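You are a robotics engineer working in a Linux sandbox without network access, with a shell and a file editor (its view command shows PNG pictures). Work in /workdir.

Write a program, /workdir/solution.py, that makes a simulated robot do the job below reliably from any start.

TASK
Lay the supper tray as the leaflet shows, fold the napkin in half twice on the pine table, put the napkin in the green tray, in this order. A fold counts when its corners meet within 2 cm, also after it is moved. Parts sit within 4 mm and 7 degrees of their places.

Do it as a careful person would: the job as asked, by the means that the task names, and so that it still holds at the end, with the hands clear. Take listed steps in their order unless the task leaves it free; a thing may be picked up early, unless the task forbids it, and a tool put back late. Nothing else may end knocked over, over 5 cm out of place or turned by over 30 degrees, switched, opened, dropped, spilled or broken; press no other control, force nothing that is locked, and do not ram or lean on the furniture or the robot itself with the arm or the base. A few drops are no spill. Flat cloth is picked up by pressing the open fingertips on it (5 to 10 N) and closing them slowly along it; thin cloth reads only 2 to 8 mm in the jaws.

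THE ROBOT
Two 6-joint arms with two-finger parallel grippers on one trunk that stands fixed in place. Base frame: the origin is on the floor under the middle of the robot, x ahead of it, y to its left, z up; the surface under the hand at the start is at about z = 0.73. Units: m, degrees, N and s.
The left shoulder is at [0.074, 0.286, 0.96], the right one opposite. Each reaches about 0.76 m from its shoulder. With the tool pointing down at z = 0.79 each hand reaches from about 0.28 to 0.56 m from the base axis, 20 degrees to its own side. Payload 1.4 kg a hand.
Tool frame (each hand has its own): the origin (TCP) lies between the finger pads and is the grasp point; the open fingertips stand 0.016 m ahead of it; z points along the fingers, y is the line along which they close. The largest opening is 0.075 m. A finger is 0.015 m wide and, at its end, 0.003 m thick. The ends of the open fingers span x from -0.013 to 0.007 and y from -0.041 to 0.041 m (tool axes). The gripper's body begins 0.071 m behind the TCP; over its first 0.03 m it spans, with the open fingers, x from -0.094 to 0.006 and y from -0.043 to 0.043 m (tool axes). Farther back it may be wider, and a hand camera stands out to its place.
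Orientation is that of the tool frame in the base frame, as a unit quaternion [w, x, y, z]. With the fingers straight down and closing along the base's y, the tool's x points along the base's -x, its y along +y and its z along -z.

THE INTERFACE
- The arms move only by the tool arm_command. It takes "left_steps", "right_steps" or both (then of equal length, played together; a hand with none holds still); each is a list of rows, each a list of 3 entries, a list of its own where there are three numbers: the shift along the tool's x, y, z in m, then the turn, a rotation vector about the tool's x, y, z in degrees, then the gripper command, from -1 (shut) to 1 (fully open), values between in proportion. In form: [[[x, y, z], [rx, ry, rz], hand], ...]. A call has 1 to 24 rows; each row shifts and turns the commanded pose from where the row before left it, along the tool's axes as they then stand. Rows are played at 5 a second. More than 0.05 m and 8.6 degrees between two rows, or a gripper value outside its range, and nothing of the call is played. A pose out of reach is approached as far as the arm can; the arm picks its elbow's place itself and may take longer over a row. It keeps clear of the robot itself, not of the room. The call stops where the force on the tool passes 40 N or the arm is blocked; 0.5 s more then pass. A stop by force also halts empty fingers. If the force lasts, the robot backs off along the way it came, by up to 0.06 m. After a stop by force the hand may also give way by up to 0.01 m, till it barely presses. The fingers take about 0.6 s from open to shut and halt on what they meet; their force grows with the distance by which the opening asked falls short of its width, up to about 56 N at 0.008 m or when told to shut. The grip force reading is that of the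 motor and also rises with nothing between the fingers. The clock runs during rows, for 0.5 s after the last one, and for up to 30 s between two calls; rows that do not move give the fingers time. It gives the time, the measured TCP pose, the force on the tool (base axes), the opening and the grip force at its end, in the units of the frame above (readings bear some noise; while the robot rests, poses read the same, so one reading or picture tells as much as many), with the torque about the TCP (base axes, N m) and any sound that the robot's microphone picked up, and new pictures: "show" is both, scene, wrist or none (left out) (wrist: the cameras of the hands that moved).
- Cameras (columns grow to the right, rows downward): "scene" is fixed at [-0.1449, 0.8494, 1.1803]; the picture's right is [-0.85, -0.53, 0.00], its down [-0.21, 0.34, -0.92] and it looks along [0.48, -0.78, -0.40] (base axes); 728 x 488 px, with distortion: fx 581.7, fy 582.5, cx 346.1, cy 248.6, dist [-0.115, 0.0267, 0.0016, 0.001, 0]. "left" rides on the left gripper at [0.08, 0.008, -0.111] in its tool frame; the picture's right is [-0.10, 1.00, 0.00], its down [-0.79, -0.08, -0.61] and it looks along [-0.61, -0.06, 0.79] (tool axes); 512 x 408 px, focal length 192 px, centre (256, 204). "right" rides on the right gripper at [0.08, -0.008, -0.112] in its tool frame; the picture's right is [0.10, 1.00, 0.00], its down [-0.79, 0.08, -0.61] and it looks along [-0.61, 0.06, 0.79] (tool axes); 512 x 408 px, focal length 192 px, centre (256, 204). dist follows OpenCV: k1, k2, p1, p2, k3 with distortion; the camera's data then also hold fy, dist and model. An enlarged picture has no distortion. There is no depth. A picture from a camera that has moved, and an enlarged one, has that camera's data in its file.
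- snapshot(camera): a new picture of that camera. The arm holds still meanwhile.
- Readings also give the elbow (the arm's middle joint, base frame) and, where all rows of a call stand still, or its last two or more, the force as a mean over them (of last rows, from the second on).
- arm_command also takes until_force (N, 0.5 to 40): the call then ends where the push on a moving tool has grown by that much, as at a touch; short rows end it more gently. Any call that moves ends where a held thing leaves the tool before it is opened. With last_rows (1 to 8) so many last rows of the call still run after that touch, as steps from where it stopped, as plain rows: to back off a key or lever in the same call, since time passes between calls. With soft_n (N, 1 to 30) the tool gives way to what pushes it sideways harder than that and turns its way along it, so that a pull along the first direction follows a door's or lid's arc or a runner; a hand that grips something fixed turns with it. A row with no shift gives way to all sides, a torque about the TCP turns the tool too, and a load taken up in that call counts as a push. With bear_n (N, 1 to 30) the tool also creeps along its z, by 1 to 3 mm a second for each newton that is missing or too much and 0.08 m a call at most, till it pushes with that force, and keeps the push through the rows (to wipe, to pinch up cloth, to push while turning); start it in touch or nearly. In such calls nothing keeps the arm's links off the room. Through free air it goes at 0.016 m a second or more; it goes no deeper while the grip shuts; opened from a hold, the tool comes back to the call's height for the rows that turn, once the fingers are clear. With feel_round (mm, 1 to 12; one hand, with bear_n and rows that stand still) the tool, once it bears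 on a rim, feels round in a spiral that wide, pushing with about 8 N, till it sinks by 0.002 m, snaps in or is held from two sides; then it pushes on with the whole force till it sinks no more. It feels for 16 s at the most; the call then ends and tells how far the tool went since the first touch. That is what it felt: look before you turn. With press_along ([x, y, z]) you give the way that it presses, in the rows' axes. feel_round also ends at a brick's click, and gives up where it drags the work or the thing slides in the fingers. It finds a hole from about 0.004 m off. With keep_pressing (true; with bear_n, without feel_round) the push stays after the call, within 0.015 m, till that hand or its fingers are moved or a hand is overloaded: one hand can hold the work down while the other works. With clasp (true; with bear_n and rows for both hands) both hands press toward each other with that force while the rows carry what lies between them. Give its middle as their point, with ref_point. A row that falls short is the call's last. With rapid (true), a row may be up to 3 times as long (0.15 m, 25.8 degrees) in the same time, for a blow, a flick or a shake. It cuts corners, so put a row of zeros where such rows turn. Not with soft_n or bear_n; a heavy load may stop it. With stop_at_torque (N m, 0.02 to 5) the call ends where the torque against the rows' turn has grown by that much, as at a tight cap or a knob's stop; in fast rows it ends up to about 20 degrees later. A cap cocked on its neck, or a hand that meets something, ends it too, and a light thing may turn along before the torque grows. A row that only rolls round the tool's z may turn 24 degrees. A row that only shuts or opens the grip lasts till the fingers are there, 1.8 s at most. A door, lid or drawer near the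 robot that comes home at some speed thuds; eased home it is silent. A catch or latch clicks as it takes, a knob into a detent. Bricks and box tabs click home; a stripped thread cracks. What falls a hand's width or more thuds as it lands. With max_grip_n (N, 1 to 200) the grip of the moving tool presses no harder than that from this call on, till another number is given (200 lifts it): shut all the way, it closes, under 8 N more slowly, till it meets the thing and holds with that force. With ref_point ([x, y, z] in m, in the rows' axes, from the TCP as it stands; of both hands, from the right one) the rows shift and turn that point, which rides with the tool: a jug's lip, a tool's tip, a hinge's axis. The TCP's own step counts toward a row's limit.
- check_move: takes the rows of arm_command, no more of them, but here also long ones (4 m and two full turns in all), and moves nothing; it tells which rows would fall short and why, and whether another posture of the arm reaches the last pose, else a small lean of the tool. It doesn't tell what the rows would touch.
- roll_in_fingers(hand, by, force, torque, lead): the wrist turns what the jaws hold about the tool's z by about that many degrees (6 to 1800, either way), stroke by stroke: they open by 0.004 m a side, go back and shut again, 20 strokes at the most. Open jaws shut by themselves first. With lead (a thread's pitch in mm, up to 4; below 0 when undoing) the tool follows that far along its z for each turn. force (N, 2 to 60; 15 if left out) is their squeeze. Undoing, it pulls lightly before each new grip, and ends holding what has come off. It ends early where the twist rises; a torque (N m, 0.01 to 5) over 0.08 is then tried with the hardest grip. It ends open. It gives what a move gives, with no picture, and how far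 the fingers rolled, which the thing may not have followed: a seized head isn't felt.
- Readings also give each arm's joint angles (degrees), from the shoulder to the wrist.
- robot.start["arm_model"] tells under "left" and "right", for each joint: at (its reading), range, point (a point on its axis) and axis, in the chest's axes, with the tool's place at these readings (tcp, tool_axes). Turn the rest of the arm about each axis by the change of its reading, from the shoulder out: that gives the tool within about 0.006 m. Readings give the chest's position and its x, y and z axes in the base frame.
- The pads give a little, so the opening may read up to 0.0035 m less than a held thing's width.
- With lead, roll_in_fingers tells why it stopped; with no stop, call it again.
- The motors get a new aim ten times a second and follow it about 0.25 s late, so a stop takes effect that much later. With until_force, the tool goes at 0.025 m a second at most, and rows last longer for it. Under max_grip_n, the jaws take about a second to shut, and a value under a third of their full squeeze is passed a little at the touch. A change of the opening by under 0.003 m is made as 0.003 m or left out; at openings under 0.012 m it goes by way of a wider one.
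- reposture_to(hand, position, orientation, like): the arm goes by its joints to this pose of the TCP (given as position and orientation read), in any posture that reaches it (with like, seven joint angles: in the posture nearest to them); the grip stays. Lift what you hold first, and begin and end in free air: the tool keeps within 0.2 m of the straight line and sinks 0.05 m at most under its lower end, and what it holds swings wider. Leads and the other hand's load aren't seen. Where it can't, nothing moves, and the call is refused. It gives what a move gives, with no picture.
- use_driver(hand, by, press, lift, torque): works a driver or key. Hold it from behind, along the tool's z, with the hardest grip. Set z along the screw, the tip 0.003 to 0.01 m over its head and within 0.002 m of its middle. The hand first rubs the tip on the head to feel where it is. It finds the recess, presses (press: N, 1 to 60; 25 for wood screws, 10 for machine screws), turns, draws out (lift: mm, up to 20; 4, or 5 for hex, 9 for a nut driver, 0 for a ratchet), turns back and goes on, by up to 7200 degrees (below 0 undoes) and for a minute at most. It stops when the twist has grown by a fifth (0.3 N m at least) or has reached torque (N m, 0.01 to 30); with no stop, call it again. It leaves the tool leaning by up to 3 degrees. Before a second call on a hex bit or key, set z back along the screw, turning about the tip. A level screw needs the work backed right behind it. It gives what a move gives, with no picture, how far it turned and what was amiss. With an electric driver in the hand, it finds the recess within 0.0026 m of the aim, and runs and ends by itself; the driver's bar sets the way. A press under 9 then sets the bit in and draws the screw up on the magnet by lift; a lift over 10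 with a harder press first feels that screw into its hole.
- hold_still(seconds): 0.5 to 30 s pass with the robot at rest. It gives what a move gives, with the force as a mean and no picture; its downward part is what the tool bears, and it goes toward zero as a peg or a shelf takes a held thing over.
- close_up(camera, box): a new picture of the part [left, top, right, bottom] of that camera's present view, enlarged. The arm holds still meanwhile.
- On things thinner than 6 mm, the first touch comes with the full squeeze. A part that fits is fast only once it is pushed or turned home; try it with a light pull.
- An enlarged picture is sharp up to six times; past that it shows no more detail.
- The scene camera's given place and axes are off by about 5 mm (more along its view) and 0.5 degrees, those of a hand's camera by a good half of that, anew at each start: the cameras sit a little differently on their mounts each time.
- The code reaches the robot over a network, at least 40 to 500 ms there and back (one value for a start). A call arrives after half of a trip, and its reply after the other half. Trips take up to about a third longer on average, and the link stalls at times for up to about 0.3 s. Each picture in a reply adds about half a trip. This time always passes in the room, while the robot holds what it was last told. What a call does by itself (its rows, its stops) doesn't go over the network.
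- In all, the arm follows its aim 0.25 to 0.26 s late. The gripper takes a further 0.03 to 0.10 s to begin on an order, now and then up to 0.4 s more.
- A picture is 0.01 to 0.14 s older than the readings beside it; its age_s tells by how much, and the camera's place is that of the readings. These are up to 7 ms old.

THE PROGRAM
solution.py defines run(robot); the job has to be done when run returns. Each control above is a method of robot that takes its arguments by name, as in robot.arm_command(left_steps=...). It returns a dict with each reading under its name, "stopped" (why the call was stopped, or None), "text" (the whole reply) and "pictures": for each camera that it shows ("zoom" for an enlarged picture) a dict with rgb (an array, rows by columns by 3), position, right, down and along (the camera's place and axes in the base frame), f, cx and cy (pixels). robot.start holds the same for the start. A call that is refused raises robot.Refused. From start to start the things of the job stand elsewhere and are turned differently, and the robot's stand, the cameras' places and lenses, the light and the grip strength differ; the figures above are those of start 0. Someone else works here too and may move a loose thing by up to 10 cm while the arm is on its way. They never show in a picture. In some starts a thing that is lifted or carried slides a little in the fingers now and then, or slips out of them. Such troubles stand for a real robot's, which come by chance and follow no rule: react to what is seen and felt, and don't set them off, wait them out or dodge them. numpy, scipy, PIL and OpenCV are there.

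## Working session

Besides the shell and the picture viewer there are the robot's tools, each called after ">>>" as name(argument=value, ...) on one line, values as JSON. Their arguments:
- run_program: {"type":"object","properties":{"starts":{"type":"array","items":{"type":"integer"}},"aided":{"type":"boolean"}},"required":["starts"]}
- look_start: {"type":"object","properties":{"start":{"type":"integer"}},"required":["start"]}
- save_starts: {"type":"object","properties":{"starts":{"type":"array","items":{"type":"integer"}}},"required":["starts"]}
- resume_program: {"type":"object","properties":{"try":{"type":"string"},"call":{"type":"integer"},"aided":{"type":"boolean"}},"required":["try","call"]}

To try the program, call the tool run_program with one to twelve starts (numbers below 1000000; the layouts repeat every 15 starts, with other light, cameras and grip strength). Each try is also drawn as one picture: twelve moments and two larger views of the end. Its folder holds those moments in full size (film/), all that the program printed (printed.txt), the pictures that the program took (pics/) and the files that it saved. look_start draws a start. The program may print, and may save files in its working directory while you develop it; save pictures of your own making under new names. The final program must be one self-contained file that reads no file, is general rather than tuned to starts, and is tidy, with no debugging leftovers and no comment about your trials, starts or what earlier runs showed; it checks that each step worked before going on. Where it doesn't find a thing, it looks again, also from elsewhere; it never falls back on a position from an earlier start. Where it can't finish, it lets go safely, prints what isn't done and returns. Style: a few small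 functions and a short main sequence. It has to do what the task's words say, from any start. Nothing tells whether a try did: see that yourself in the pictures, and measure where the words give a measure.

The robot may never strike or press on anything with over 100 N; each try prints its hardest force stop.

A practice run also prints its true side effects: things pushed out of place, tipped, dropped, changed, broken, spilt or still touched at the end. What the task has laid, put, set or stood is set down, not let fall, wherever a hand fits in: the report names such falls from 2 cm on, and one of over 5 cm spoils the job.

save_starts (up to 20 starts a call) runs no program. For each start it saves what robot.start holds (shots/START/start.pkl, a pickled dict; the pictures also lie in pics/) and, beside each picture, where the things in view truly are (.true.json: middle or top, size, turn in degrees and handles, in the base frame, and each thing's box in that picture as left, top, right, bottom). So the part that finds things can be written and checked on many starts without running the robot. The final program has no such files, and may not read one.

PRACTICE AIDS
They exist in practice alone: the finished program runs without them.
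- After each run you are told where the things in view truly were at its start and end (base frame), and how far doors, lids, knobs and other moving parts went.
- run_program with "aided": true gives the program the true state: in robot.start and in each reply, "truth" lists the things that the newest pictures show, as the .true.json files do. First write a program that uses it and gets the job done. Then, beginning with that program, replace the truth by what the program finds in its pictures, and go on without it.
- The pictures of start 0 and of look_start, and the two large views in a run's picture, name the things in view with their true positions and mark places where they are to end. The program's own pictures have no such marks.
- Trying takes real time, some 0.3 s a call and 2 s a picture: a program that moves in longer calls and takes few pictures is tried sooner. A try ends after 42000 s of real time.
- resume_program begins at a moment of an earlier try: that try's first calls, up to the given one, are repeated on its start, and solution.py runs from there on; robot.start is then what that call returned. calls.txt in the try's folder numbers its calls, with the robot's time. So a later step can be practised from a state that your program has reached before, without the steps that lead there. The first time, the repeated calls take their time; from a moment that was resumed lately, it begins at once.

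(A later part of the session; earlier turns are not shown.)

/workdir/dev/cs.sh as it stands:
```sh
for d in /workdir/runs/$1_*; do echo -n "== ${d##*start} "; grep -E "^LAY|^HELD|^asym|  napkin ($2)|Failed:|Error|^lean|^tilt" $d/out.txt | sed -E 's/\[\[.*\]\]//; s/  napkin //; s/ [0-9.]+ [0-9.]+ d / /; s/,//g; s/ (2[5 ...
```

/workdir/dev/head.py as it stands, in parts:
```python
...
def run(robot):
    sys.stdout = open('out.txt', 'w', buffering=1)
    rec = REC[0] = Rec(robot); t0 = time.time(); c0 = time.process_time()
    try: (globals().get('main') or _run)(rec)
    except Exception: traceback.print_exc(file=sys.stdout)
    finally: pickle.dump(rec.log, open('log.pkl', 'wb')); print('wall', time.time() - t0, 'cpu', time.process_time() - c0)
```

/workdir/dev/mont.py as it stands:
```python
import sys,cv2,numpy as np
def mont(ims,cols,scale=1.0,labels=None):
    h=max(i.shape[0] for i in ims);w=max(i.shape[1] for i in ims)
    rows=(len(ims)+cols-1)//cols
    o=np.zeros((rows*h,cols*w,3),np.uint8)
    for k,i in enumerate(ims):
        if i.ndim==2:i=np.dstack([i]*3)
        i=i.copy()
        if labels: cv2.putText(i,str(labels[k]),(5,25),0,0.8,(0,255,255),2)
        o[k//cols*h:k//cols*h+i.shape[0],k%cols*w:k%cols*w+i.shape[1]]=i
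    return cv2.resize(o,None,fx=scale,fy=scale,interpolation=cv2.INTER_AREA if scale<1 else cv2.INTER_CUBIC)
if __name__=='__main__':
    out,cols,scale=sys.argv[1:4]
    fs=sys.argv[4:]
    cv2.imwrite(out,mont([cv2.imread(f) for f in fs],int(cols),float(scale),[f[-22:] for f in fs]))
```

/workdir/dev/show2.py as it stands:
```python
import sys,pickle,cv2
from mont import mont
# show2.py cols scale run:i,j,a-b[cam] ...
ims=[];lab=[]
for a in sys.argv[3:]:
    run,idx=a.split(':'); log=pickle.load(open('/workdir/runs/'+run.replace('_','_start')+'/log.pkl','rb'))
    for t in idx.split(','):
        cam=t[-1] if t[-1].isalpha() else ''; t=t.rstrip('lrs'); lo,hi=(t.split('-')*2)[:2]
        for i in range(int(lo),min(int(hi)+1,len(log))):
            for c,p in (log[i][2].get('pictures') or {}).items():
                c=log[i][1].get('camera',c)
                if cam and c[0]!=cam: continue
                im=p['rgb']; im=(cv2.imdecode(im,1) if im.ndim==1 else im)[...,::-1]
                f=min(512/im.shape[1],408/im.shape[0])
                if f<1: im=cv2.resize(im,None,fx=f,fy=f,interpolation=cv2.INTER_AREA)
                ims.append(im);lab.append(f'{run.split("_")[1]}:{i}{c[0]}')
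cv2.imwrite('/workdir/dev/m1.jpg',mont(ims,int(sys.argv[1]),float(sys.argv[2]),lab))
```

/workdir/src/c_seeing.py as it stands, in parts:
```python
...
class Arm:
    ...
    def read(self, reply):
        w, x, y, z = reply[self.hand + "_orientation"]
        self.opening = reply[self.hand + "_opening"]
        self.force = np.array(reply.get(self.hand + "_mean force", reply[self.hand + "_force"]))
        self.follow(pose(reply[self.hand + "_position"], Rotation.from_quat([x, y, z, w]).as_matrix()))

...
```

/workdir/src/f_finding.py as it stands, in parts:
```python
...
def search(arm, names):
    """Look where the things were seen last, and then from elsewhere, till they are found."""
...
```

>>> run_program(starts=[30,37,38,45,52,53,60,67,68], aided=true)

```text
start 30: the program ran to its end; ended at 57 s after 21 calls; force stops 0; side effects: su napkin is still touched; picture: runs/018_start30/film.png
truly, at the start (base frame, m): rice bowl middle [0.555, -0.229, 0.757], turned 175.0 degrees; relish dish middle [0.62, -0.396, 0.743], turned 120.0 degrees; tea cup middle [0.498, -0.352, 0.759], turned 41.0 degrees; long chopstick middle [0.271, 0.068, 0.747], turned 75.0 degrees; long chopstick middle [0.308, 0.058, 0.747], turned 75.0 degrees; napkin middle [0.53, 0.02, 0.73], its own corners [[0.693, -0.151, 0.731], [0.698, 0.172, 0.731], [0.376, 0.184, 0.731], [0.37, -0.138, 0.731]], 100% lying open; pine table top [0.598, -0.01, 0.73], turned 90.0 degrees; basket top [0.486, 0.309, 0.735], turned -77.0 degrees; chopstick stand middle [0.29, 0.063, 0.736], turned -105.0 degrees; supper tray middle [0.333, -0.285, 0.742], turned -90.0 degrees; green tray middle [0.486, 0.309, 0.745], turned -77.0 degrees
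truly, at the end (base frame, m): rice bowl middle [0.555, -0.229, 0.757], turned 175.0 degrees; tea cup middle [0.498, -0.352, 0.759], turned 41.0 degrees; long chopstick middle [0.271, 0.068, 0.747], turned 75.0 degrees; long chopstick middle [0.308, 0.058, 0.747], turned 75.0 degrees; napkin middle [0.532, 0.035, 0.732], its own corners [[0.603, -0.137, 0.731], [0.605, 0.186, 0.732], [0.605, 0.202, 0.731], [0.613, -0.121, 0.731]], 55% lying open; pine table top [0.598, -0.01, 0.73], turned 90.0 degrees; basket top [0.486, 0.309, 0.735], turned -77.0 degrees; green tray middle [0.486, 0.309, 0.745], turned -77.0 degrees; supper tray leaflet middle [0.827, -0.09, 0.863], turned -89.0 degrees; chopstick stand middle [0.29, 0.063, 0.736], turned -105.0 degrees; supper tray middle [0.333, -0.285, 0.742], turned -90.0 degrees

start 37: the program ran to its end; ended at 95 s after 39 calls; force stops 0; side effects: none; picture: runs/018_start37/film.png
truly, at the start (base frame, m): rice bowl middle [0.62, -0.2, 0.757], turned -170.0 degrees; relish dish middle [0.544, -0.357, 0.743], turned 109.0 degrees; tea cup middle [0.695, -0.385, 0.759], turned 22.0 degrees; long chopstick middle [0.29, 0.008, 0.747], turned 87.0 degrees; long chopstick middle [0.328, 0.005, 0.747], turned 87.0 degrees; napkin middle [0.507, 0.036, 0.731], its own corners [[0.673, -0.132, 0.731], [0.672, 0.191, 0.731], [0.351, 0.195, 0.735], [0.35, -0.124, 0.731]], 100% lying open; pine table top [0.648, -0.01, 0.73], turned 90.0 degrees; basket top [0.482, 0.301, 0.735], turned -89.0 degrees; chopstick stand middle [0.309, 0.006, 0.736], turned -93.0 degrees; supper tray middle [0.383, -0.285, 0.742], turned -90.0 degrees; green tray middle [0.482, 0.301, 0.745], turned -89.0 degrees
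truly, at the end (base frame, m): rice bowl middle [0.62, -0.2, 0.757], turned -170.0 degrees; relish dish middle [0.544, -0.357, 0.743], turned 109.0 degrees; tea cup middle [0.695, -0.385, 0.759], turned 22.0 degrees; long chopstick middle [0.29, 0.008, 0.747], turned 87.0 degrees; long chopstick middle [0.328, 0.005, 0.747], turned 87.0 degrees; napkin middle [0.418, 0.082, 0.745], its own corners [[0.501, -0.012, 0.731], [0.463, 0.028, 0.731], [0.383, 0.13, 0.731], [0.364, -0.028, 0.732]], 29% lying open; pine table top [0.648, -0.01, 0.73], turned 90.0 degrees; basket top [0.481, 0.301, 0.735], turned -89.0 degrees; green tray middle [0.481, 0.301, 0.745], turned -89.0 degrees; supper tray middle [0.383, -0.285, 0.742], turned -90.0 degrees; chopstick stand middle [0.309, 0.006, 0.736], turned -93.0 degrees

start 38: the program ran to its end; ended at 95 s after 39 calls; force stops 0; side effects: none; picture: runs/018_start38/film.png
truly, at the start (base frame, m): rice bowl middle [0.533, -0.195, 0.757], turned -135.0 degrees; relish dish middle [0.445, -0.322, 0.743], turned 145.0 degrees; tea cup middle [0.55, -0.338, 0.759], turned -26.0 degrees; long chopstick middle [0.235, 0.055, 0.747], turned 88.0 degrees; long chopstick middle [0.273, 0.053, 0.747], turned 88.0 degrees; napkin middle [0.487, 0.024, 0.731], its own corners [[0.653, -0.145, 0.731], [0.654, 0.178, 0.731], [0.331, 0.186, 0.731], [0.33, -0.137, 0.731]], 100% lying open; pine table top [0.548, -0.01, 0.73], turned 90.0 degrees; basket top [0.354, 0.319, 0.735], turned -100.0 degrees; chopstick stand middle [0.254, 0.054, 0.736], turned -92.0 degrees; supper tray middle [0.283, -0.285, 0.742], turned -90.0 degrees; green tray middle [0.354, 0.319, 0.745], turned -100.0 degrees
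truly, at the end (base frame, m): rice bowl middle [0.533, -0.195, 0.757], turned -135.0 degrees; relish dish middle [0.445, -0.322, 0.743], turned 145.0 degrees; tea cup middle [0.55, -0.338, 0.759], turned -26.0 degrees; long chopstick middle [0.235, 0.055, 0.747], turned 88.0 degrees; long chopstick middle [0.273, 0.053, 0.747], turned 88.0 degrees; napkin middle [0.406, 0.085, 0.738], its own corners [[0.5, 0.019, 0.74], [0.482, 0.053, 0.731], [0.458, 0.042, 0.731], [0.486, 0.019, 0.741]], 27% lying open; pine table top [0.548, -0.01, 0.73], turned 90.0 degrees; basket top [0.354, 0.319, 0.735], turned -100.0 degrees; green tray middle [0.354, 0.319, 0.745], turned -100.0 degrees; chopstick stand middle [0.254, 0.054, 0.736], turned -92.0 degrees; supper tray middle [0.283, -0.285, 0.742], turned -90.0 degrees

start 45: the program ran to its end; ended at 121 s after 54 calls; force stops 0; side effects: none; picture: runs/018_start45/film.png
truly, at the start (base frame, m): rice bowl middle [0.555, -0.229, 0.757], turned 175.0 degrees; relish dish middle [0.62, -0.396, 0.743], turned 120.0 degrees; tea cup middle [0.498, -0.352, 0.759], turned 41.0 degrees; long chopstick middle [0.271, 0.068, 0.747], turned 75.0 degrees; long chopstick middle [0.308, 0.058, 0.747], turned 75.0 degrees; napkin middle [0.53, 0.02, 0.73], its own corners [[0.693, -0.151, 0.731], [0.698, 0.172, 0.731], [0.376, 0.184, 0.731], [0.37, -0.138, 0.731]], 100% lying open; pine table top [0.598, -0.01, 0.73], turned 90.0 degrees; basket top [0.486, 0.309, 0.735], turned -77.0 degrees; chopstick stand middle [0.29, 0.063, 0.736], turned -105.0 degrees; supper tray middle [0.333, -0.285, 0.742], turned -90.0 degrees; green tray middle [0.486, 0.309, 0.745], turned -77.0 degrees
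truly, at the end (base frame, m): rice bowl middle [0.555, -0.229, 0.757], turned 175.0 degrees; relish dish middle [0.62, -0.396, 0.743], turned 120.0 degrees; tea cup middle [0.498, -0.352, 0.759], turned 41.0 degrees; long chopstick middle [0.271, 0.068, 0.747], turned 75.0 degrees; long chopstick middle [0.308, 0.058, 0.747], turned 75.0 degrees; napkin middle [0.435, -0.004, 0.74], its own corners [[0.541, -0.027, 0.745], [0.507, 0.019, 0.731], [0.371, 0.042, 0.731], [0.476, -0.132, 0.731]], 31% lying open; pine table top [0.598, -0.01, 0.73], turned 90.0 degrees; basket top [0.486, 0.309, 0.735], turned -77.0 degrees; chopstick stand middle [0.29, 0.063, 0.736], turned -105.0 degrees; supper tray middle [0.333, -0.285, 0.742], turned -90.0 degrees; green tray middle [0.486, 0.309, 0.745], turned -77.0 degrees; mailer leaflet middle [0.577, 0.205, 0.498], turned -90.0 degrees

start 52: the program ran to its end; ended at 130 s after 54 calls; force stops 0; side effects: none; picture: runs/018_start52/film.png
truly, at the start (base frame, m): rice bowl middle [0.62, -0.2, 0.757], turned -170.0 degrees; relish dish middle [0.544, -0.357, 0.743], turned 109.0 degrees; tea cup middle [0.695, -0.385, 0.759], turned 22.0 degrees; long chopstick middle [0.29, 0.008, 0.747], turned 87.0 degrees; long chopstick middle [0.328, 0.005, 0.747], turned 87.0 degrees; napkin middle [0.507, 0.036, 0.731], its own corners [[0.673, -0.132, 0.731], [0.672, 0.191, 0.731], [0.351, 0.195, 0.735], [0.35, -0.124, 0.731]], 100% lying open; pine table top [0.648, -0.01, 0.73], turned 90.0 degrees; basket top [0.482, 0.301, 0.735], turned -89.0 degrees; chopstick stand middle [0.309, 0.006, 0.736], turned -93.0 degrees; supper tray middle [0.383, -0.285, 0.742], turned -90.0 degrees;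 green tray middle [0.482, 0.301, 0.745], turned -89.0 degrees
truly, at the end (base frame, m): rice bowl middle [0.62, -0.2, 0.757], turned -170.0 degrees; relish dish middle [0.544, -0.357, 0.743], turned 109.0 degrees; tea cup middle [0.695, -0.385, 0.759], turned 22.0 degrees; long chopstick middle [0.29, 0.008, 0.747], turned 87.0 degrees; long chopstick middle [0.328, 0.005, 0.747], turned 87.0 degrees; napkin middle [0.459, 0.033, 0.746], its own corners [[0.516, 0.009, 0.738], [0.469, -0.013, 0.766], [0.388, 0.127, 0.731], [0.475, -0.124, 0.739]], 27% lying open; basket top [0.482, 0.301, 0.735], turned -89.0 degrees; green tray middle [0.482, 0.301, 0.745], turned -89.0 degrees; supper tray middle [0.383, -0.285, 0.742], turned -90.0 degrees; chopstick stand middle [0.309, 0.006, 0.736], turned -93.0 degrees

start 53: the program ran to its end; ended at 88 s after 39 calls; force stops 0; side effects: none; picture: runs/018_start53/film.png
truly, at the start (base frame, m): rice bowl middle [0.533, -0.195, 0.757], turned -135.0 degrees; relish dish middle [0.445, -0.322, 0.743], turned 145.0 degrees; tea cup middle [0.55, -0.338, 0.759], turned -26.0 degrees; long chopstick middle [0.235, 0.055, 0.747], turned 88.0 degrees; long chopstick middle [0.273, 0.053, 0.747], turned 88.0 degrees; napkin middle [0.487, 0.024, 0.731], its own corners [[0.653, -0.145, 0.731], [0.654, 0.178, 0.731], [0.331, 0.186, 0.731], [0.33, -0.137, 0.731]], 100% lying open; pine table top [0.548, -0.01, 0.73], turned 90.0 degrees; basket top [0.354, 0.319, 0.735], turned -100.0 degrees; chopstick stand middle [0.254, 0.054, 0.736], turned -92.0 degrees; supper tray middle [0.283, -0.285, 0.742], turned -90.0 degrees; green tray middle [0.354, 0.319, 0.745], turned -100.0 degrees
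truly, at the end (base frame, m): rice bowl middle [0.533, -0.195, 0.757], turned -135.0 degrees; relish dish middle [0.445, -0.322, 0.743], turned 145.0 degrees; tea cup middle [0.55, -0.338, 0.759], turned -26.0 degrees; long chopstick middle [0.235, 0.055, 0.747], turned 88.0 degrees; long chopstick middle [0.273, 0.053, 0.747], turned 88.0 degrees; napkin middle [0.416, 0.083, 0.74], its own corners [[0.517, -0.001, 0.731], [0.458, 0.074, 0.732], [0.394, 0.142, 0.73], [0.384, -0.035, 0.731]], 32% lying open; pine table top [0.548, -0.01, 0.73], turned 90.0 degrees; basket top [0.354, 0.319, 0.735], turned -100.0 degrees; green tray middle [0.354, 0.319, 0.745], turned -100.0 degrees; supper tray middle [0.283, -0.285, 0.742], turned -90.0 degrees; chopstick stand middle [0.254, 0.054, 0.736], turned -92.0 degrees; supper tray leaflet middle [0.761, -0.09, 0.863], turned -81.0 degrees

start 60: the program ran to its end; ended at 34 s after 9 calls; force stops 0; side effects: su napkin is still touched; picture: runs/018_start60/film.png
truly, at the start (base frame, m): rice bowl middle [0.555, -0.229, 0.757], turned 175.0 degrees; relish dish middle [0.62, -0.396, 0.743], turned 120.0 degrees; tea cup middle [0.498, -0.352, 0.759], turned 41.0 degrees; long chopstick middle [0.271, 0.068, 0.747], turned 75.0 degrees; long chopstick middle [0.308, 0.058, 0.747], turned 75.0 degrees; napkin middle [0.53, 0.02, 0.73], its own corners [[0.693, -0.151, 0.731], [0.698, 0.172, 0.731], [0.376, 0.184, 0.731], [0.37, -0.138, 0.731]], 100% lying open; pine table top [0.598, -0.01, 0.73], turned 90.0 degrees; basket top [0.486, 0.309, 0.735], turned -77.0 degrees; supper tray middle [0.333, -0.285, 0.742], turned -90.0 degrees; chopstick stand middle [0.29, 0.063, 0.736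], turned -105.0 degrees; green tray middle [0.486, 0.309, 0.745], turned -77.0 degrees
truly, at the end (base frame, m): rice bowl middle [0.555, -0.229, 0.757], turned 175.0 degrees; relish dish middle [0.62, -0.396, 0.743], turned 120.0 degrees; tea cup middle [0.498, -0.352, 0.759], turned 41.0 degrees; long chopstick middle [0.271, 0.068, 0.747], turned 75.0 degrees; long chopstick middle [0.308, 0.058, 0.747], turned 75.0 degrees; napkin middle [0.545, 0.015, 0.731], its own corners [[0.674, -0.167, 0.731], [0.717, 0.153, 0.731], [0.406, 0.183, 0.731], [0.398, -0.139, 0.731]], 96% lying open; pine table top [0.598, -0.01, 0.73], turned 90.0 degrees; basket top [0.486, 0.309, 0.735], turned -77.0 degrees; green tray middle [0.486, 0.309, 0.745], turned -77.0 degrees; supper tray middle [0.333, -0.285, 0.742], turned -90.0 degrees; chopstick stand middle [0.29, 0.063, 0.736], turned -105.0 degrees; supper tray leaflet middle [0.827, -0.09, 0.863], turned -89.0 degrees

start 67: the program ran to its end; ended at 74 s after 30 calls; force stops 0; side effects: none; picture: runs/018_start67/film.png
truly, at the start (base frame, m): rice bowl middle [0.62, -0.2, 0.757], turned -170.0 degrees; relish dish middle [0.544, -0.357, 0.743], turned 109.0 degrees; tea cup middle [0.695, -0.385, 0.759], turned 22.0 degrees; long chopstick middle [0.29, 0.008, 0.747], turned 87.0 degrees; long chopstick middle [0.328, 0.005, 0.747], turned 87.0 degrees; napkin middle [0.507, 0.036, 0.731], its own corners [[0.673, -0.132, 0.731], [0.672, 0.191, 0.731], [0.351, 0.195, 0.735], [0.35, -0.124, 0.731]], 100% lying open; pine table top [0.648, -0.01, 0.73], turned 90.0 degrees; basket top [0.482, 0.301, 0.735], turned -89.0 degrees; chopstick stand middle [0.309, 0.006, 0.736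], turned -93.0 degrees; supper tray middle [0.383, -0.285, 0.742], turned -90.0 degrees; green tray middle [0.482, 0.301, 0.745], turned -89.0 degrees
truly, at the end (base frame, m): rice bowl middle [0.62, -0.2, 0.757], turned -170.0 degrees; relish dish middle [0.544, -0.357, 0.743], turned 109.0 degrees; tea cup middle [0.695, -0.385, 0.759], turned 22.0 degrees; long chopstick middle [0.29, 0.008, 0.747], turned 87.0 degrees; long chopstick middle [0.328, 0.005, 0.747], turned 87.0 degrees; napkin middle [0.465, 0.05, 0.735], its own corners [[0.452, -0.117, 0.731], [0.578, 0.176, 0.732], [0.577, 0.182, 0.731], [0.432, -0.082, 0.731]], 45% lying open; pine table top [0.648, -0.01, 0.73], turned 90.0 degrees; basket top [0.482, 0.301, 0.735], turned -89.0 degrees; chopstick stand middle [0.309, 0.006, 0.736], turned -93.0 degrees; supper tray middle [0.383, -0.285, 0.742], turned -90.0 degrees; green tray middle [0.482, 0.301, 0.745], turned -89.0 degrees

start 68: the program ran to its end; ended at 95 s after 40 calls; force stops 0; side effects: none; picture: runs/018_start68/film.png
truly, at the start (base frame, m): rice bowl middle [0.533, -0.195, 0.757], turned -135.0 degrees; relish dish middle [0.445, -0.322, 0.743], turned 145.0 degrees; tea cup middle [0.55, -0.338, 0.759], turned -26.0 degrees; long chopstick middle [0.235, 0.055, 0.747], turned 88.0 degrees; long chopstick middle [0.273, 0.053, 0.747], turned 88.0 degrees; napkin middle [0.487, 0.024, 0.731], its own corners [[0.653, -0.145, 0.731], [0.654, 0.178, 0.731], [0.331, 0.186, 0.731], [0.33, -0.137, 0.731]], 100% lying open; pine table top [0.548, -0.01, 0.73], turned 90.0 degrees; basket top [0.354, 0.319, 0.735], turned -100.0 degrees; chopstick stand middle [0.254, 0.054, 0.736], turned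 -92.0 degrees; supper tray middle [0.283, -0.285, 0.742], turned -90.0 degrees; green tray middle [0.354, 0.319, 0.745], turned -100.0 degrees; supper tray leaflet middle [0.761, -0.09, 0.863], turned -81.0 degrees
truly, at the end (base frame, m): rice bowl middle [0.533, -0.195, 0.757], turned -135.0 degrees; relish dish middle [0.445, -0.322, 0.743], turned 145.0 degrees; tea cup middle [0.55, -0.338, 0.759], turned -26.0 degrees; long chopstick middle [0.235, 0.055, 0.747], turned 88.0 degrees; long chopstick middle [0.273, 0.053, 0.747], turned 88.0 degrees; napkin middle [0.423, 0.058, 0.741], its own corners [[0.471, -0.043, 0.731], [0.443, 0.03, 0.731], [0.441, -0.029, 0.731], [0.433, -0.047, 0.731]], 26% lying open; pine table top [0.548, -0.01, 0.73], turned 90.0 degrees; basket top [0.354, 0.319, 0.735], turned -100.0 degrees; chopstick stand middle [0.254, 0.054, 0.736], turned -92.0 degrees; green tray middle [0.354, 0.319, 0.745], turned -100.0 degrees; supper tray middle [0.283, -0.285, 0.742], turned -90.0 degrees; supper tray leaflet middle [0.761, -0.09, 0.863], turned -81.0 degrees
```

```bash
cd /workdir; bash dev/cs.sh 018 'hang|FOLD|mid'; for d in runs/018_*; do echo $d; grep -h NUDGE $d/out.txt | tr -s ' ' | tr -d '.'; done; tail -5 runs/018_start30/out.txt;  tail -5 runs/018_start67/out.txt
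```

```text
== 30 LAY 2 A 0.056 20|HELD [1.8 1.8]|asym [9 -26]|hang1  [20 25]|FOLD1  [20 15]|<run_path>.Failed: a pose is out of reach|
== 37 LAY 3 A 0.056 28|HELD [1.9 1.9]|asym [0 2]|hang1  [33 12]|FOLD1  [39 3]|FOLD1n  [38 7]|tilt 0|HELD [10.7]|mid  [67 37 192 229 233]|hang2  [12 140 72 157 156 71]|FOLD2  [138 130 55 159 185 114]|
== 38 LAY 5 A 0.075 20|HELD [1.8 1.8]|asym [21 1]|hang1  [33 29]|FOLD1  [23 23]|FOLD1n  [21 20]|tilt 0|HELD [4.0]|mid  [12 23 135 154 158 132]|hang2  [9 26 28 29 31 20]|FOLD2  [14 26 40 38 49 36]|
== 45 LAY 2 D 0.075 6|HELD [1.9 1.9]|asym [11 5]|hang1  [10 11]|FOLD1  [10 31]|FOLD1n  [11 32]|tilt 5|HELD [1.7]|mid  [84 80 162 234 239]|hang2  [85 144 40 193 161 121]|FOLD2  [124 138 59 203 184 154]|
== 52 LAY 3 D 0.06 6|HELD [1.8 2.1]|asym [11 5]|hang1  [14 22]|FOLD1  [11 3]|FOLD1n  [12 3]|tilt 5|HELD [1.5]|mid  [138 110 97 201 211]|hang2  [133 177 38 176 111]|FOLD2  [139 165 59 174 114]|
== 53 LAY 5 A 0.066 3|HELD [2.0 2.0]|asym [4 -27]|hang1  [17 24]|FOLD1  [30 15]|FOLD1n  [30 14]|tilt 0|HELD [9.0]|mid  [100 88 135 223 198]|hang2  [91 111 44 177 153 98]|FOLD2  [137 93 95 177 189 132]|
== 60 LAY 1 C 0.075 9|HELD [0.0 1.8]|<run_path>.Failed: empty|
== 67 LAY 3 C 0.066 9|HELD [2.0 2.0]|asym [6 -2]|hang1  [8 29]|FOLD1  [39 5]|FOLD1n  [40 6]|tilt 0|HELD [0.0]|<run_path>.Failed: empty|
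== 68 LAY 2 N 0.066 9|HELD [2.0 1.9]|asym [5 1]|hang1  [18 15]|FOLD1  [11 5]|FOLD1n  [11 4]|tilt 0|HELD [2.4]|mid  [15 6 153 162 159 156]|hang2  [42 11 23 54 27 58]|FOLD2  [38 59 78 20 33 78]|
runs/018_start30
NUDGE [ 2 16] [12 16] tips [0 0 5] [2 0 5]
NUDGE [ 1 16] [10 14] tips [4 8 5] [13 13 5]
NUDGE [ 1 16] [ 9 15] tips [ 9 23 5] [18 25 -6]
NUDGE [ 0 16] [10 16] tips [10 27 5] [28 30 5]
runs/018_start37
NUDGE [-1 3] [-37 11] tips [-1 -0 3] [3 1 6]
NUDGE [-2 4] [-36 14] tips [-1 1 3] [-18 12 7]
NUDGE [-2 7] [-35 16] tips [-1 1 3] [-52 27 7]
NUDGE [-1 9] [-34 18] tips [-1 4 3] [-88 44 7]
runs/018_start38
NUDGE [-15 18] [-5 22] tips [-1 -0 -0] [2 0 3]
NUDGE [-15 18] [-7 20] tips [-1 4 -0] [ 2 18 3]
NUDGE [-16 18] [-6 20] tips [-9 20 0] [-3 38 4]
NUDGE [-16 16] [-6 20] tips [-20 37 1] [-8 59 4]
runs/018_start45
NUDGE [-32 1] [-8 7] tips [ 0 -0 4] [2 0 6]
NUDGE [-31 -0] [-8 7] tips [-13 -2 4] [1 4 7]
NUDGE [-31 -3] [-9 6] tips [-44 -4 5] [-2 11 6]
NUDGE [-31 -5] [-10 5] tips [-75 -8 5] [-8 19 6]
runs/018_start52
NUDGE [-3 2] [-7 9] tips [-1 -0 3] [2 0 5]
NUDGE [-3 2] [-7 9] tips [-0 1 3] [1 3 5]
NUDGE [-3 2] [-8 8] tips [-1 1 3] [-3 11 5]
NUDGE [-3 2] [-9 7] tips [-1 1 3] [-7 19 5]
runs/018_start53
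NUDGE [ 3 16] [-21 21] tips [-1 0 3] [0 1 3]
NUDGE [ 3 15] [-20 22] tips [3 6 3] [-7 18 4]
NUDGE [ 3 15] [-19 22] tips [10 17 3] [-24 43 4]
NUDGE [ 2 15] [-16 25] tips [15 30 2] [-42 66 4]
runs/018_start60
runs/018_start67
NUDGE [-2 4] [-37 12] tips [-0 -1 2] [-1 1 6]
NUDGE [-2 4] [-36 17] tips [0 1 2] [-22 14 6]
NUDGE [-3 7] [-27 29] tips [0 1 2] [-56 32 6]
NUDGE [-2 6] [-21 33] tips [0 3 2] [-86 58 6]
runs/018_start68
NUDGE [-3 4] [-8 7] tips [ 0 -1 3] [0 1 4]
NUDGE [-3 4] [-8 7] tips [0 0 3] [-1 4 5]
NUDGE [-3 4] [-8 8] tips [0 1 3] [-7 11 4]
NUDGE [-3 4] [-8 8] tips [-0 3 3] [-14 20 4]
                ~~~~~^^^^^^^^^^^
  File "solution.py", line 564, in move
    raise Failed("a pose is out of reach")
<run_path>.Failed: a pose is out of reach
wall 403.9406340122223 cpu 7.417938075
  File "solution.py", line 1064, in pinch
    if min(a.opening for a in arms)<.0004: raise Failed('empty')
                                           ^^^^^^^^^^^^^^^^^^^^^
<run_path>.Failed: empty
wall 506.78706645965576 cpu 7.532372398000001
```

```bash
cd /workdir; for s in 37 38 45 53 68; do echo $s; grep -E "napkin (FOLD1n|stroke|pinched|mid)" runs/018_start$s/out.txt | tail -n +2| cut -c10-125; done; cd dev; python3 show2.py 6 0.62 018_37:20-39 018_38:20-39 018_53:20-39 018_68:20-40 018_45:20-54
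```

```text
37
FOLD1n [[0.455, -0.125, 0.731], [0.572, 0.172, 0.731], [0.571, 0.179, 0.731], [0.431, -0.095, 0.731]] 0.757 0.47 d [
pinched [[0.475, -0.115, 0.731], [0.57, 0.159, 0.732], [0.569, 0.168, 0.731], [0.444, -0.095, 0.731]] 0.772 0.42 d [
mid [[0.508, -0.062, 0.731], [0.551, 0.125, 0.732], [0.556, 0.162, 0.731], [0.444, -0.082, 0.731]] 0.831 0.39 d [67,
38
FOLD1n [[0.535, -0.098, 0.731], [0.497, 0.223, 0.737], [0.483, 0.237, 0.74], [0.528, -0.078, 0.731]] 0.767 0.49 d [2
pinched [[0.534, -0.068, 0.731], [0.499, 0.198, 0.733], [0.492, 0.219, 0.735], [0.525, -0.062, 0.731]] 0.766 0.42 d 
mid [[0.529, 0.013, 0.731], [0.502, 0.145, 0.731], [0.496, 0.167, 0.733], [0.517, 0.014, 0.731]] 0.856 0.26 d [12, 2
45
FOLD1n [[0.588, -0.126, 0.731], [0.509, 0.182, 0.731], [0.478, 0.175, 0.731], [0.578, -0.122, 0.731]] 0.748 0.51 d [
stroke [[0.592, -0.129, 0.731], [0.508, 0.179, 0.731], [0.478, 0.171, 0.731], [0.582, -0.125, 0.731]] 0.749 0.51 d [
stroke [[0.594, -0.131, 0.731], [0.507, 0.172, 0.731], [0.476, 0.164, 0.731], [0.584, -0.128, 0.731]] 0.749 0.51 d [
stroke [[0.594, -0.125, 0.731], [0.506, 0.167, 0.731], [0.475, 0.159, 0.731], [0.585, -0.129, 0.731]] 0.75 0.49 d [1
pinched [[0.598, -0.111, 0.731], [0.507, 0.162, 0.731], [0.474, 0.159, 0.731], [0.584, -0.13, 0.731]] 0.753 0.49 d [
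mid [[0.58, -0.047, 0.731], [0.528, 0.106, 0.731], [0.466, 0.157, 0.731], [0.565, -0.13, 0.731]] 0.846 0.41 d [84, 8
53
FOLD1n [[0.462, -0.12, 0.731], [0.562, 0.182, 0.732], [0.564, 0.196, 0.731], [0.45, -0.092, 0.731]] 0.772 0.47 d [30
pinched [[0.462, -0.101, 0.732], [0.547, 0.173, 0.732], [0.554, 0.191, 0.731], [0.446, -0.081, 0.731]] 0.771 0.45 d 
mid [[0.534, -0.034, 0.731], [0.534, 0.101, 0.732], [0.533, 0.189, 0.731], [0.443, -0.075, 0.731]] 0.859 0.37 d [100
68
FOLD1n [[0.533, -0.144, 0.732], [0.553, 0.179, 0.732], [0.551, 0.182, 0.732], [0.525, -0.136, 0.731]] 0.744 0.52 d [
pinched [[0.515, -0.134, 0.731], [0.538, 0.162, 0.732], [0.538, 0.168, 0.731], [0.505, -0.131, 0.731]] 0.76 0.44 d [
mid [[0.506, -0.055, 0.731], [0.525, 0.097, 0.732], [0.525, 0.103, 0.731], [0.491, -0.055, 0.731]] 0.858 0.24 d [15,
```

View /workdir/dev/m1.jpg

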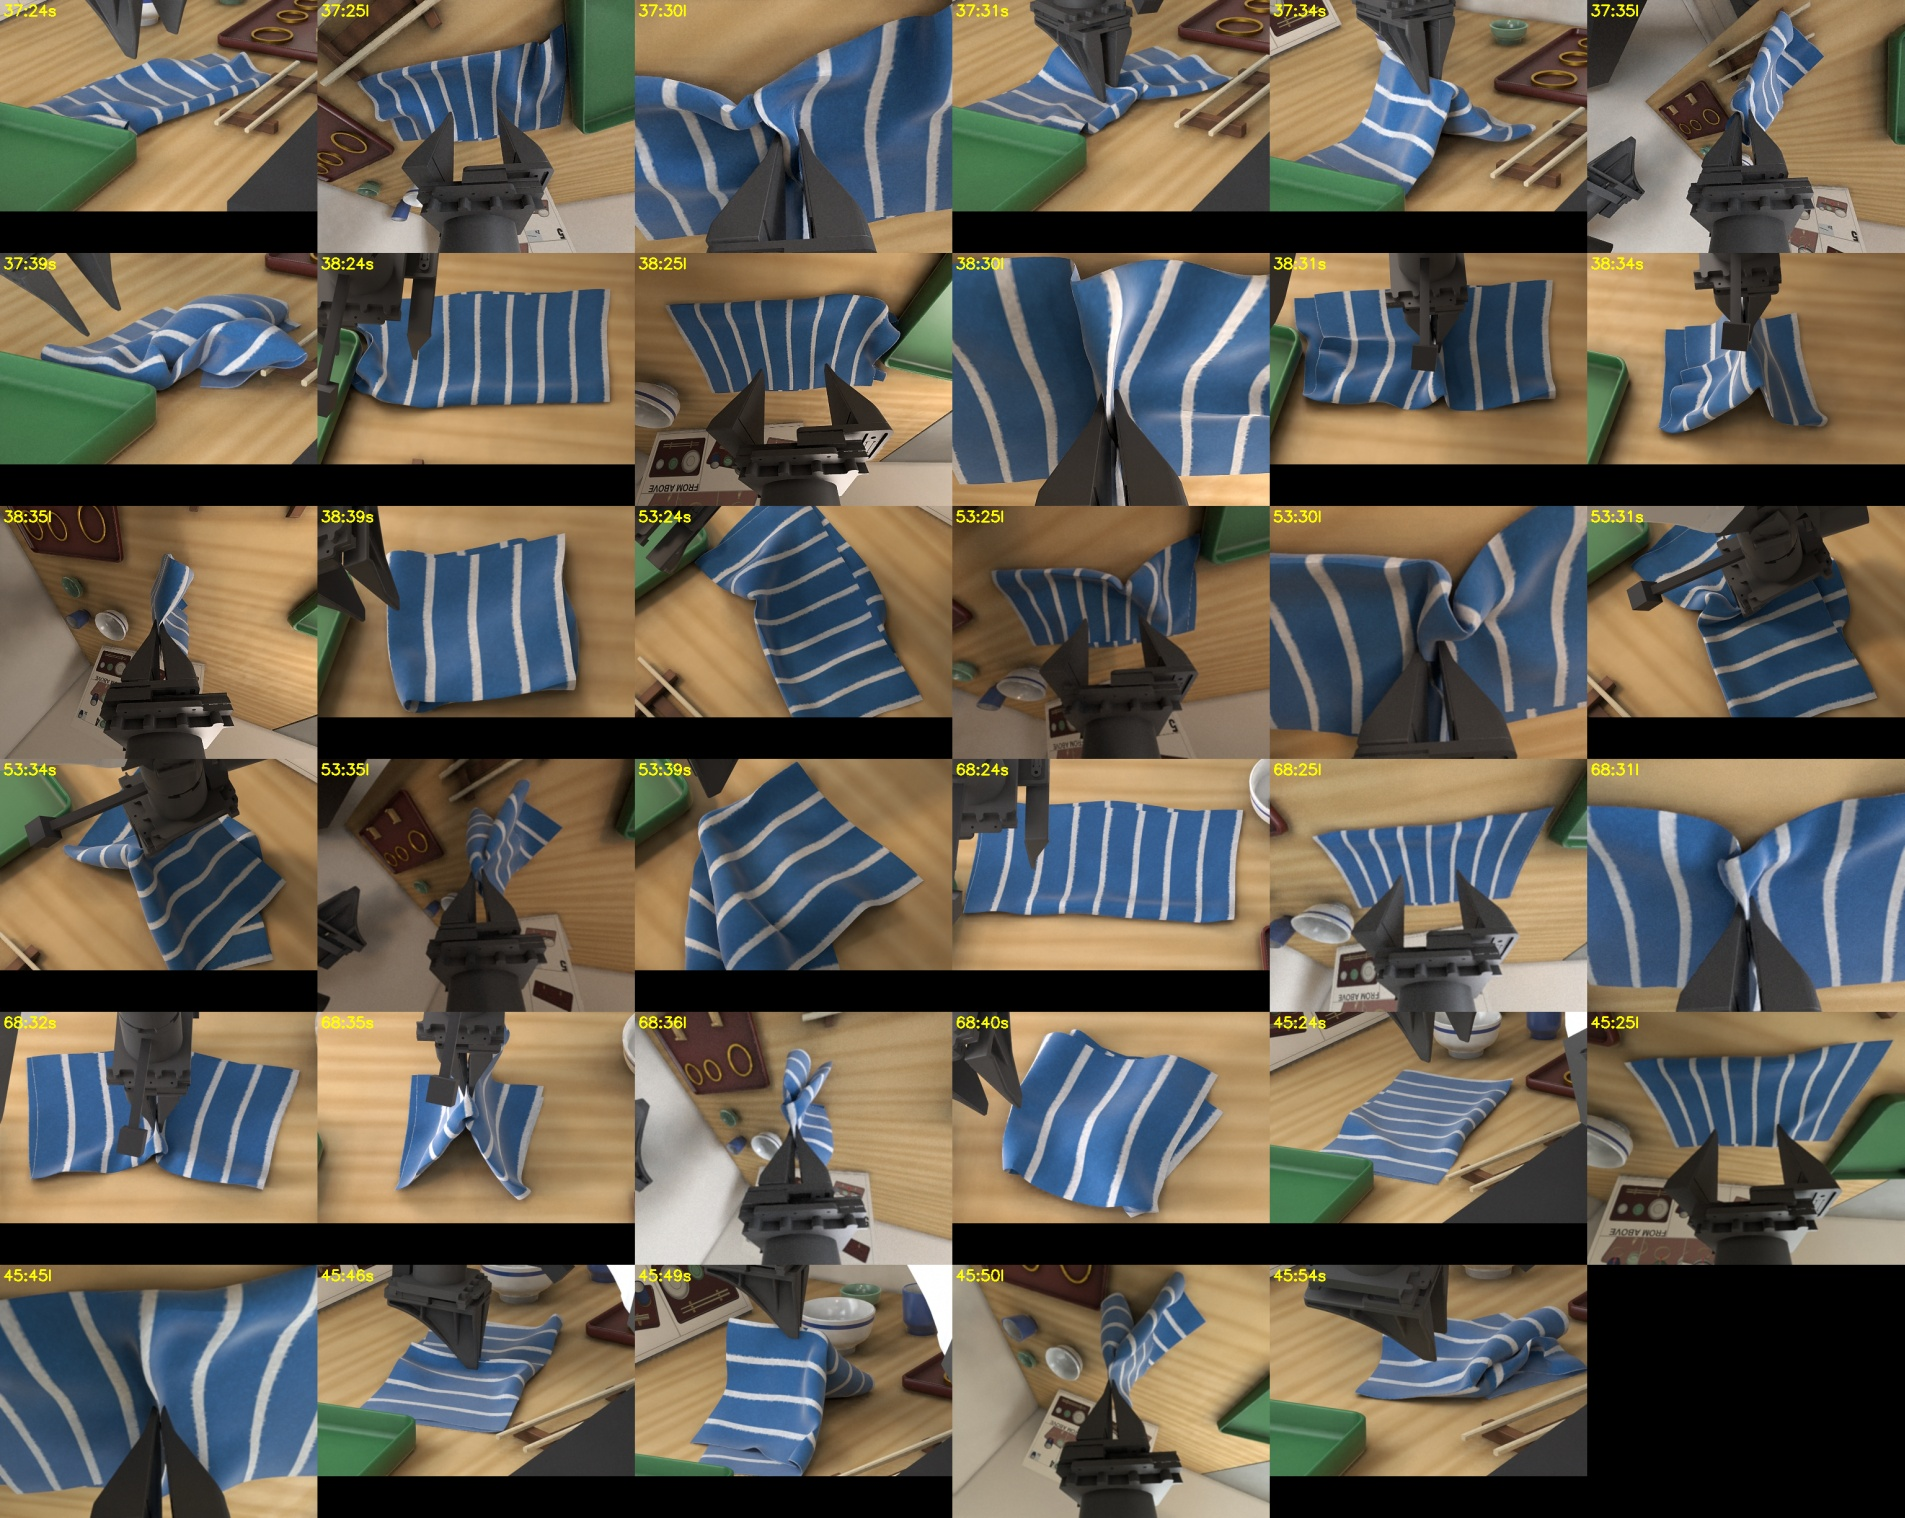

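```bash
cd /workdir/dev; cat > near.py <<'E'
# near.py cols scale 'regex' back runs... : show pictures of calls just before matching lines
import re,subprocess,sys,glob
a=[]
for g in sys.argv[5:]:
  for d in sorted(glob.glob('/workdir/runs/'+g.replace('_','_start'))):
    L=open(d+'/out.txt').read().split('\n'); n=0; ns=[]
    for l in L:
        m=re.match(r'#(\d+)',l)
        if m: n=int(m.group(1))
        elif re.search(sys.argv[3],l): ns+=[f'{n-int(b.rstrip("lrs"))}{b[-1] if b[-1].isalpha() else ""}' for b in sys.argv[4].split(',')]
    if ns: a.append(d.split('/')[-1].replace('start','')+':'+','.join(ns))
subprocess.run(['python3','/workdir/dev/show2.py',*sys.argv[1:3]]+a)
E
for d in ../runs/014_* ../runs/008_*; do echo -n "${d##*/} "; grep -E "^HELD|^LAY" $d/out.txt | tr '\n' ' '; echo; grep -iE "napkin (FOLD2|half)" $d/out.txt | cut -c10-; done; python3 near.py 6 0.62 'napkin (half|FOLD2)' 1r,0 '014_*'
```

```text
014_start30 LAY 0.036 0.04 25 0 0.035 HELD [1.8, 1.8] HELD [1.4] HELD [1.0] 
half [[0.568, -0.192, 0.731], [0.578, 0.131, 0.731], [0.591, 0.127, 0.738], [0.559, -0.068, 0.822]] 0.85 0.45 d [154, 15, 323, 215, 320, 220]
FOLD2 [[0.619, -0.082, 0.731], [0.578, 0.131, 0.731], [0.591, 0.127, 0.739], [0.554, 0.092, 0.733]] 0.766 0.37 d [186, 16, 217, 51, 211, 46]
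014_start35 LAY 0.036 0.036 25 1 0.03 HELD [1.9, 1.9] HELD [1.7] 
half [[0.564, -0.173, 0.731], [0.639, 0.097, 0.731], [0.633, 0.074, 0.736], [0.55, -0.088, 0.805]] 0.863 0.32 d [114, 24, 280, 195, 257, 218]
FOLD2 [[0.571, -0.079, 0.731], [0.643, 0.107, 0.731], [0.632, 0.085, 0.736], [0.556, 0.052, 0.757]] 0.771 0.23 d [134, 25, 199, 85, 175, 106]
014_start37 LAY 0.04 0.045 15 0 0.045 HELD [1.9, 1.9] HELD [3.0] HELD [0.0] 
half [[0.584, -0.065, 0.799], [0.601, 0.15, 0.731], [0.583, 0.148, 0.735], [0.585, -0.033, 0.865]] 0.867 0.26 d [73, 19, 226, 223, 222, 227]
FOLD2 [[0.552, 0.057, 0.736], [0.601, 0.15, 0.731], [0.582, 0.151, 0.739], [0.527, 0.152, 0.735]] 0.765 0.25 d [98, 21, 105, 55, 99, 74]
014_start38 LAY 0.04 0.04 25 0 0.03 HELD [1.8, 1.9] HELD [1.8] HELD [0.0] 
half [[0.495, -0.149, 0.731], [0.538, 0.132, 0.731], [0.552, 0.122, 0.739], [0.526, -0.064, 0.867]] 0.869 0.37 d [163, 19, 284, 227, 277, 239]
FOLD2 [[0.537, -0.04, 0.749], [0.536, 0.15, 0.731], [0.551, 0.14, 0.735], [0.517, 0.077, 0.735]] 0.761 0.29 d [120, 18, 191, 72, 181, 76]
014_start45 LAY 0.044 0.045 25 1 0.04 HELD [1.9, 1.9] HELD [4.4] HELD [2.3] 
half [[0.546, -0.065, 0.815], [0.575, 0.132, 0.731], [0.569, 0.122, 0.75], [0.546, -0.057, 0.861]] 0.866 0.31 d [47, 22, 216, 212, 199, 231]
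FOLD2 [[0.563, 0.145, 0.731], [0.575, 0.132, 0.731], [0.576, 0.123, 0.745], [0.552, 0.153, 0.731]] 0.764 0.27 d [14, 17, 18, 41, 29, 31]
014_start50 LAY 0.04 0.04 15 0 0.025 HELD [1.9, 1.9] HELD [2.0] 
half [[0.604, -0.078, 0.847], [0.632, 0.114, 0.731], [0.651, 0.109, 0.741], [0.606, -0.067, 0.875]] 0.875 0.33 d [30, 22, 226, 226, 220, 233]
014_start52 LAY 0.036 0.04 25 1 0.025 HELD [2.1, 2.1] HELD [4.5] HELD [0.0] 
half [[0.514, -0.075, 0.779], [0.592, 0.124, 0.731], [0.613, 0.122, 0.752], [0.555, -0.047, 0.867]] 0.868 0.27 d [101, 30, 219, 212, 222, 222]
FOLD2 [[0.525, 0.053, 0.737], [0.593, 0.135, 0.731], [0.603, 0.131, 0.753], [0.559, 0.17, 0.733]] 0.765 0.22 d [122, 24, 107, 62, 111, 49]
014_start53 LAY 0.036 0.036 15 1 0.035 HELD [1.8, 2.0] HELD [2.1] HELD [2.3] 
half [[0.496, -0.065, 0.852], [0.534, 0.126, 0.731], [0.545, 0.122, 0.747], [0.499, -0.072, 0.858]] 0.878 0.33 d [10, 20, 229, 228, 220, 238]
FOLD2 [[0.526, 0.115, 0.758], [0.534, 0.126, 0.731], [0.555, 0.122, 0.731], [0.546, 0.147, 0.733]] 0.769 0.29 d [45, 21, 30, 27, 40, 24]
008_start30 LAY 0 0.016 0.022 0.03 0 HELD [1.8, 0.0] 
008_start35 LAY 5 0.022 0.03 0.035 0 
008_start37 LAY 7 0.028 0.035 0.04 0 HELD [1.9, 1.5] HELD [3.0] HELD [1.9] 
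half [[0.583, -0.072, 0.825], [0.599, 0.169, 0.731], [0.573, 0.155, 0.733], [0.616, -0.059, 0.826]] 0.869 0.32 d [35, 30, 259, 237, 245, 248]
FOLD2 [[0.58, 0.091, 0.748], [0.598, 0.169, 0.731], [0.569, 0.156, 0.733], [0.609, 0.169, 0.738]] 0.763 0.24 d [84, 32, 82, 42, 68, 13]
008_start38 LAY 8 0.016 0.03 0.03 1 HELD [0.0, 0.0] 
008_start39 LAY 9 0.022 0.03 0.03 0 HELD [1.9, 0.0] 
008_start41 LAY 11 0.022 0.022 0.04 1 HELD [1.5, 0.0] 
```

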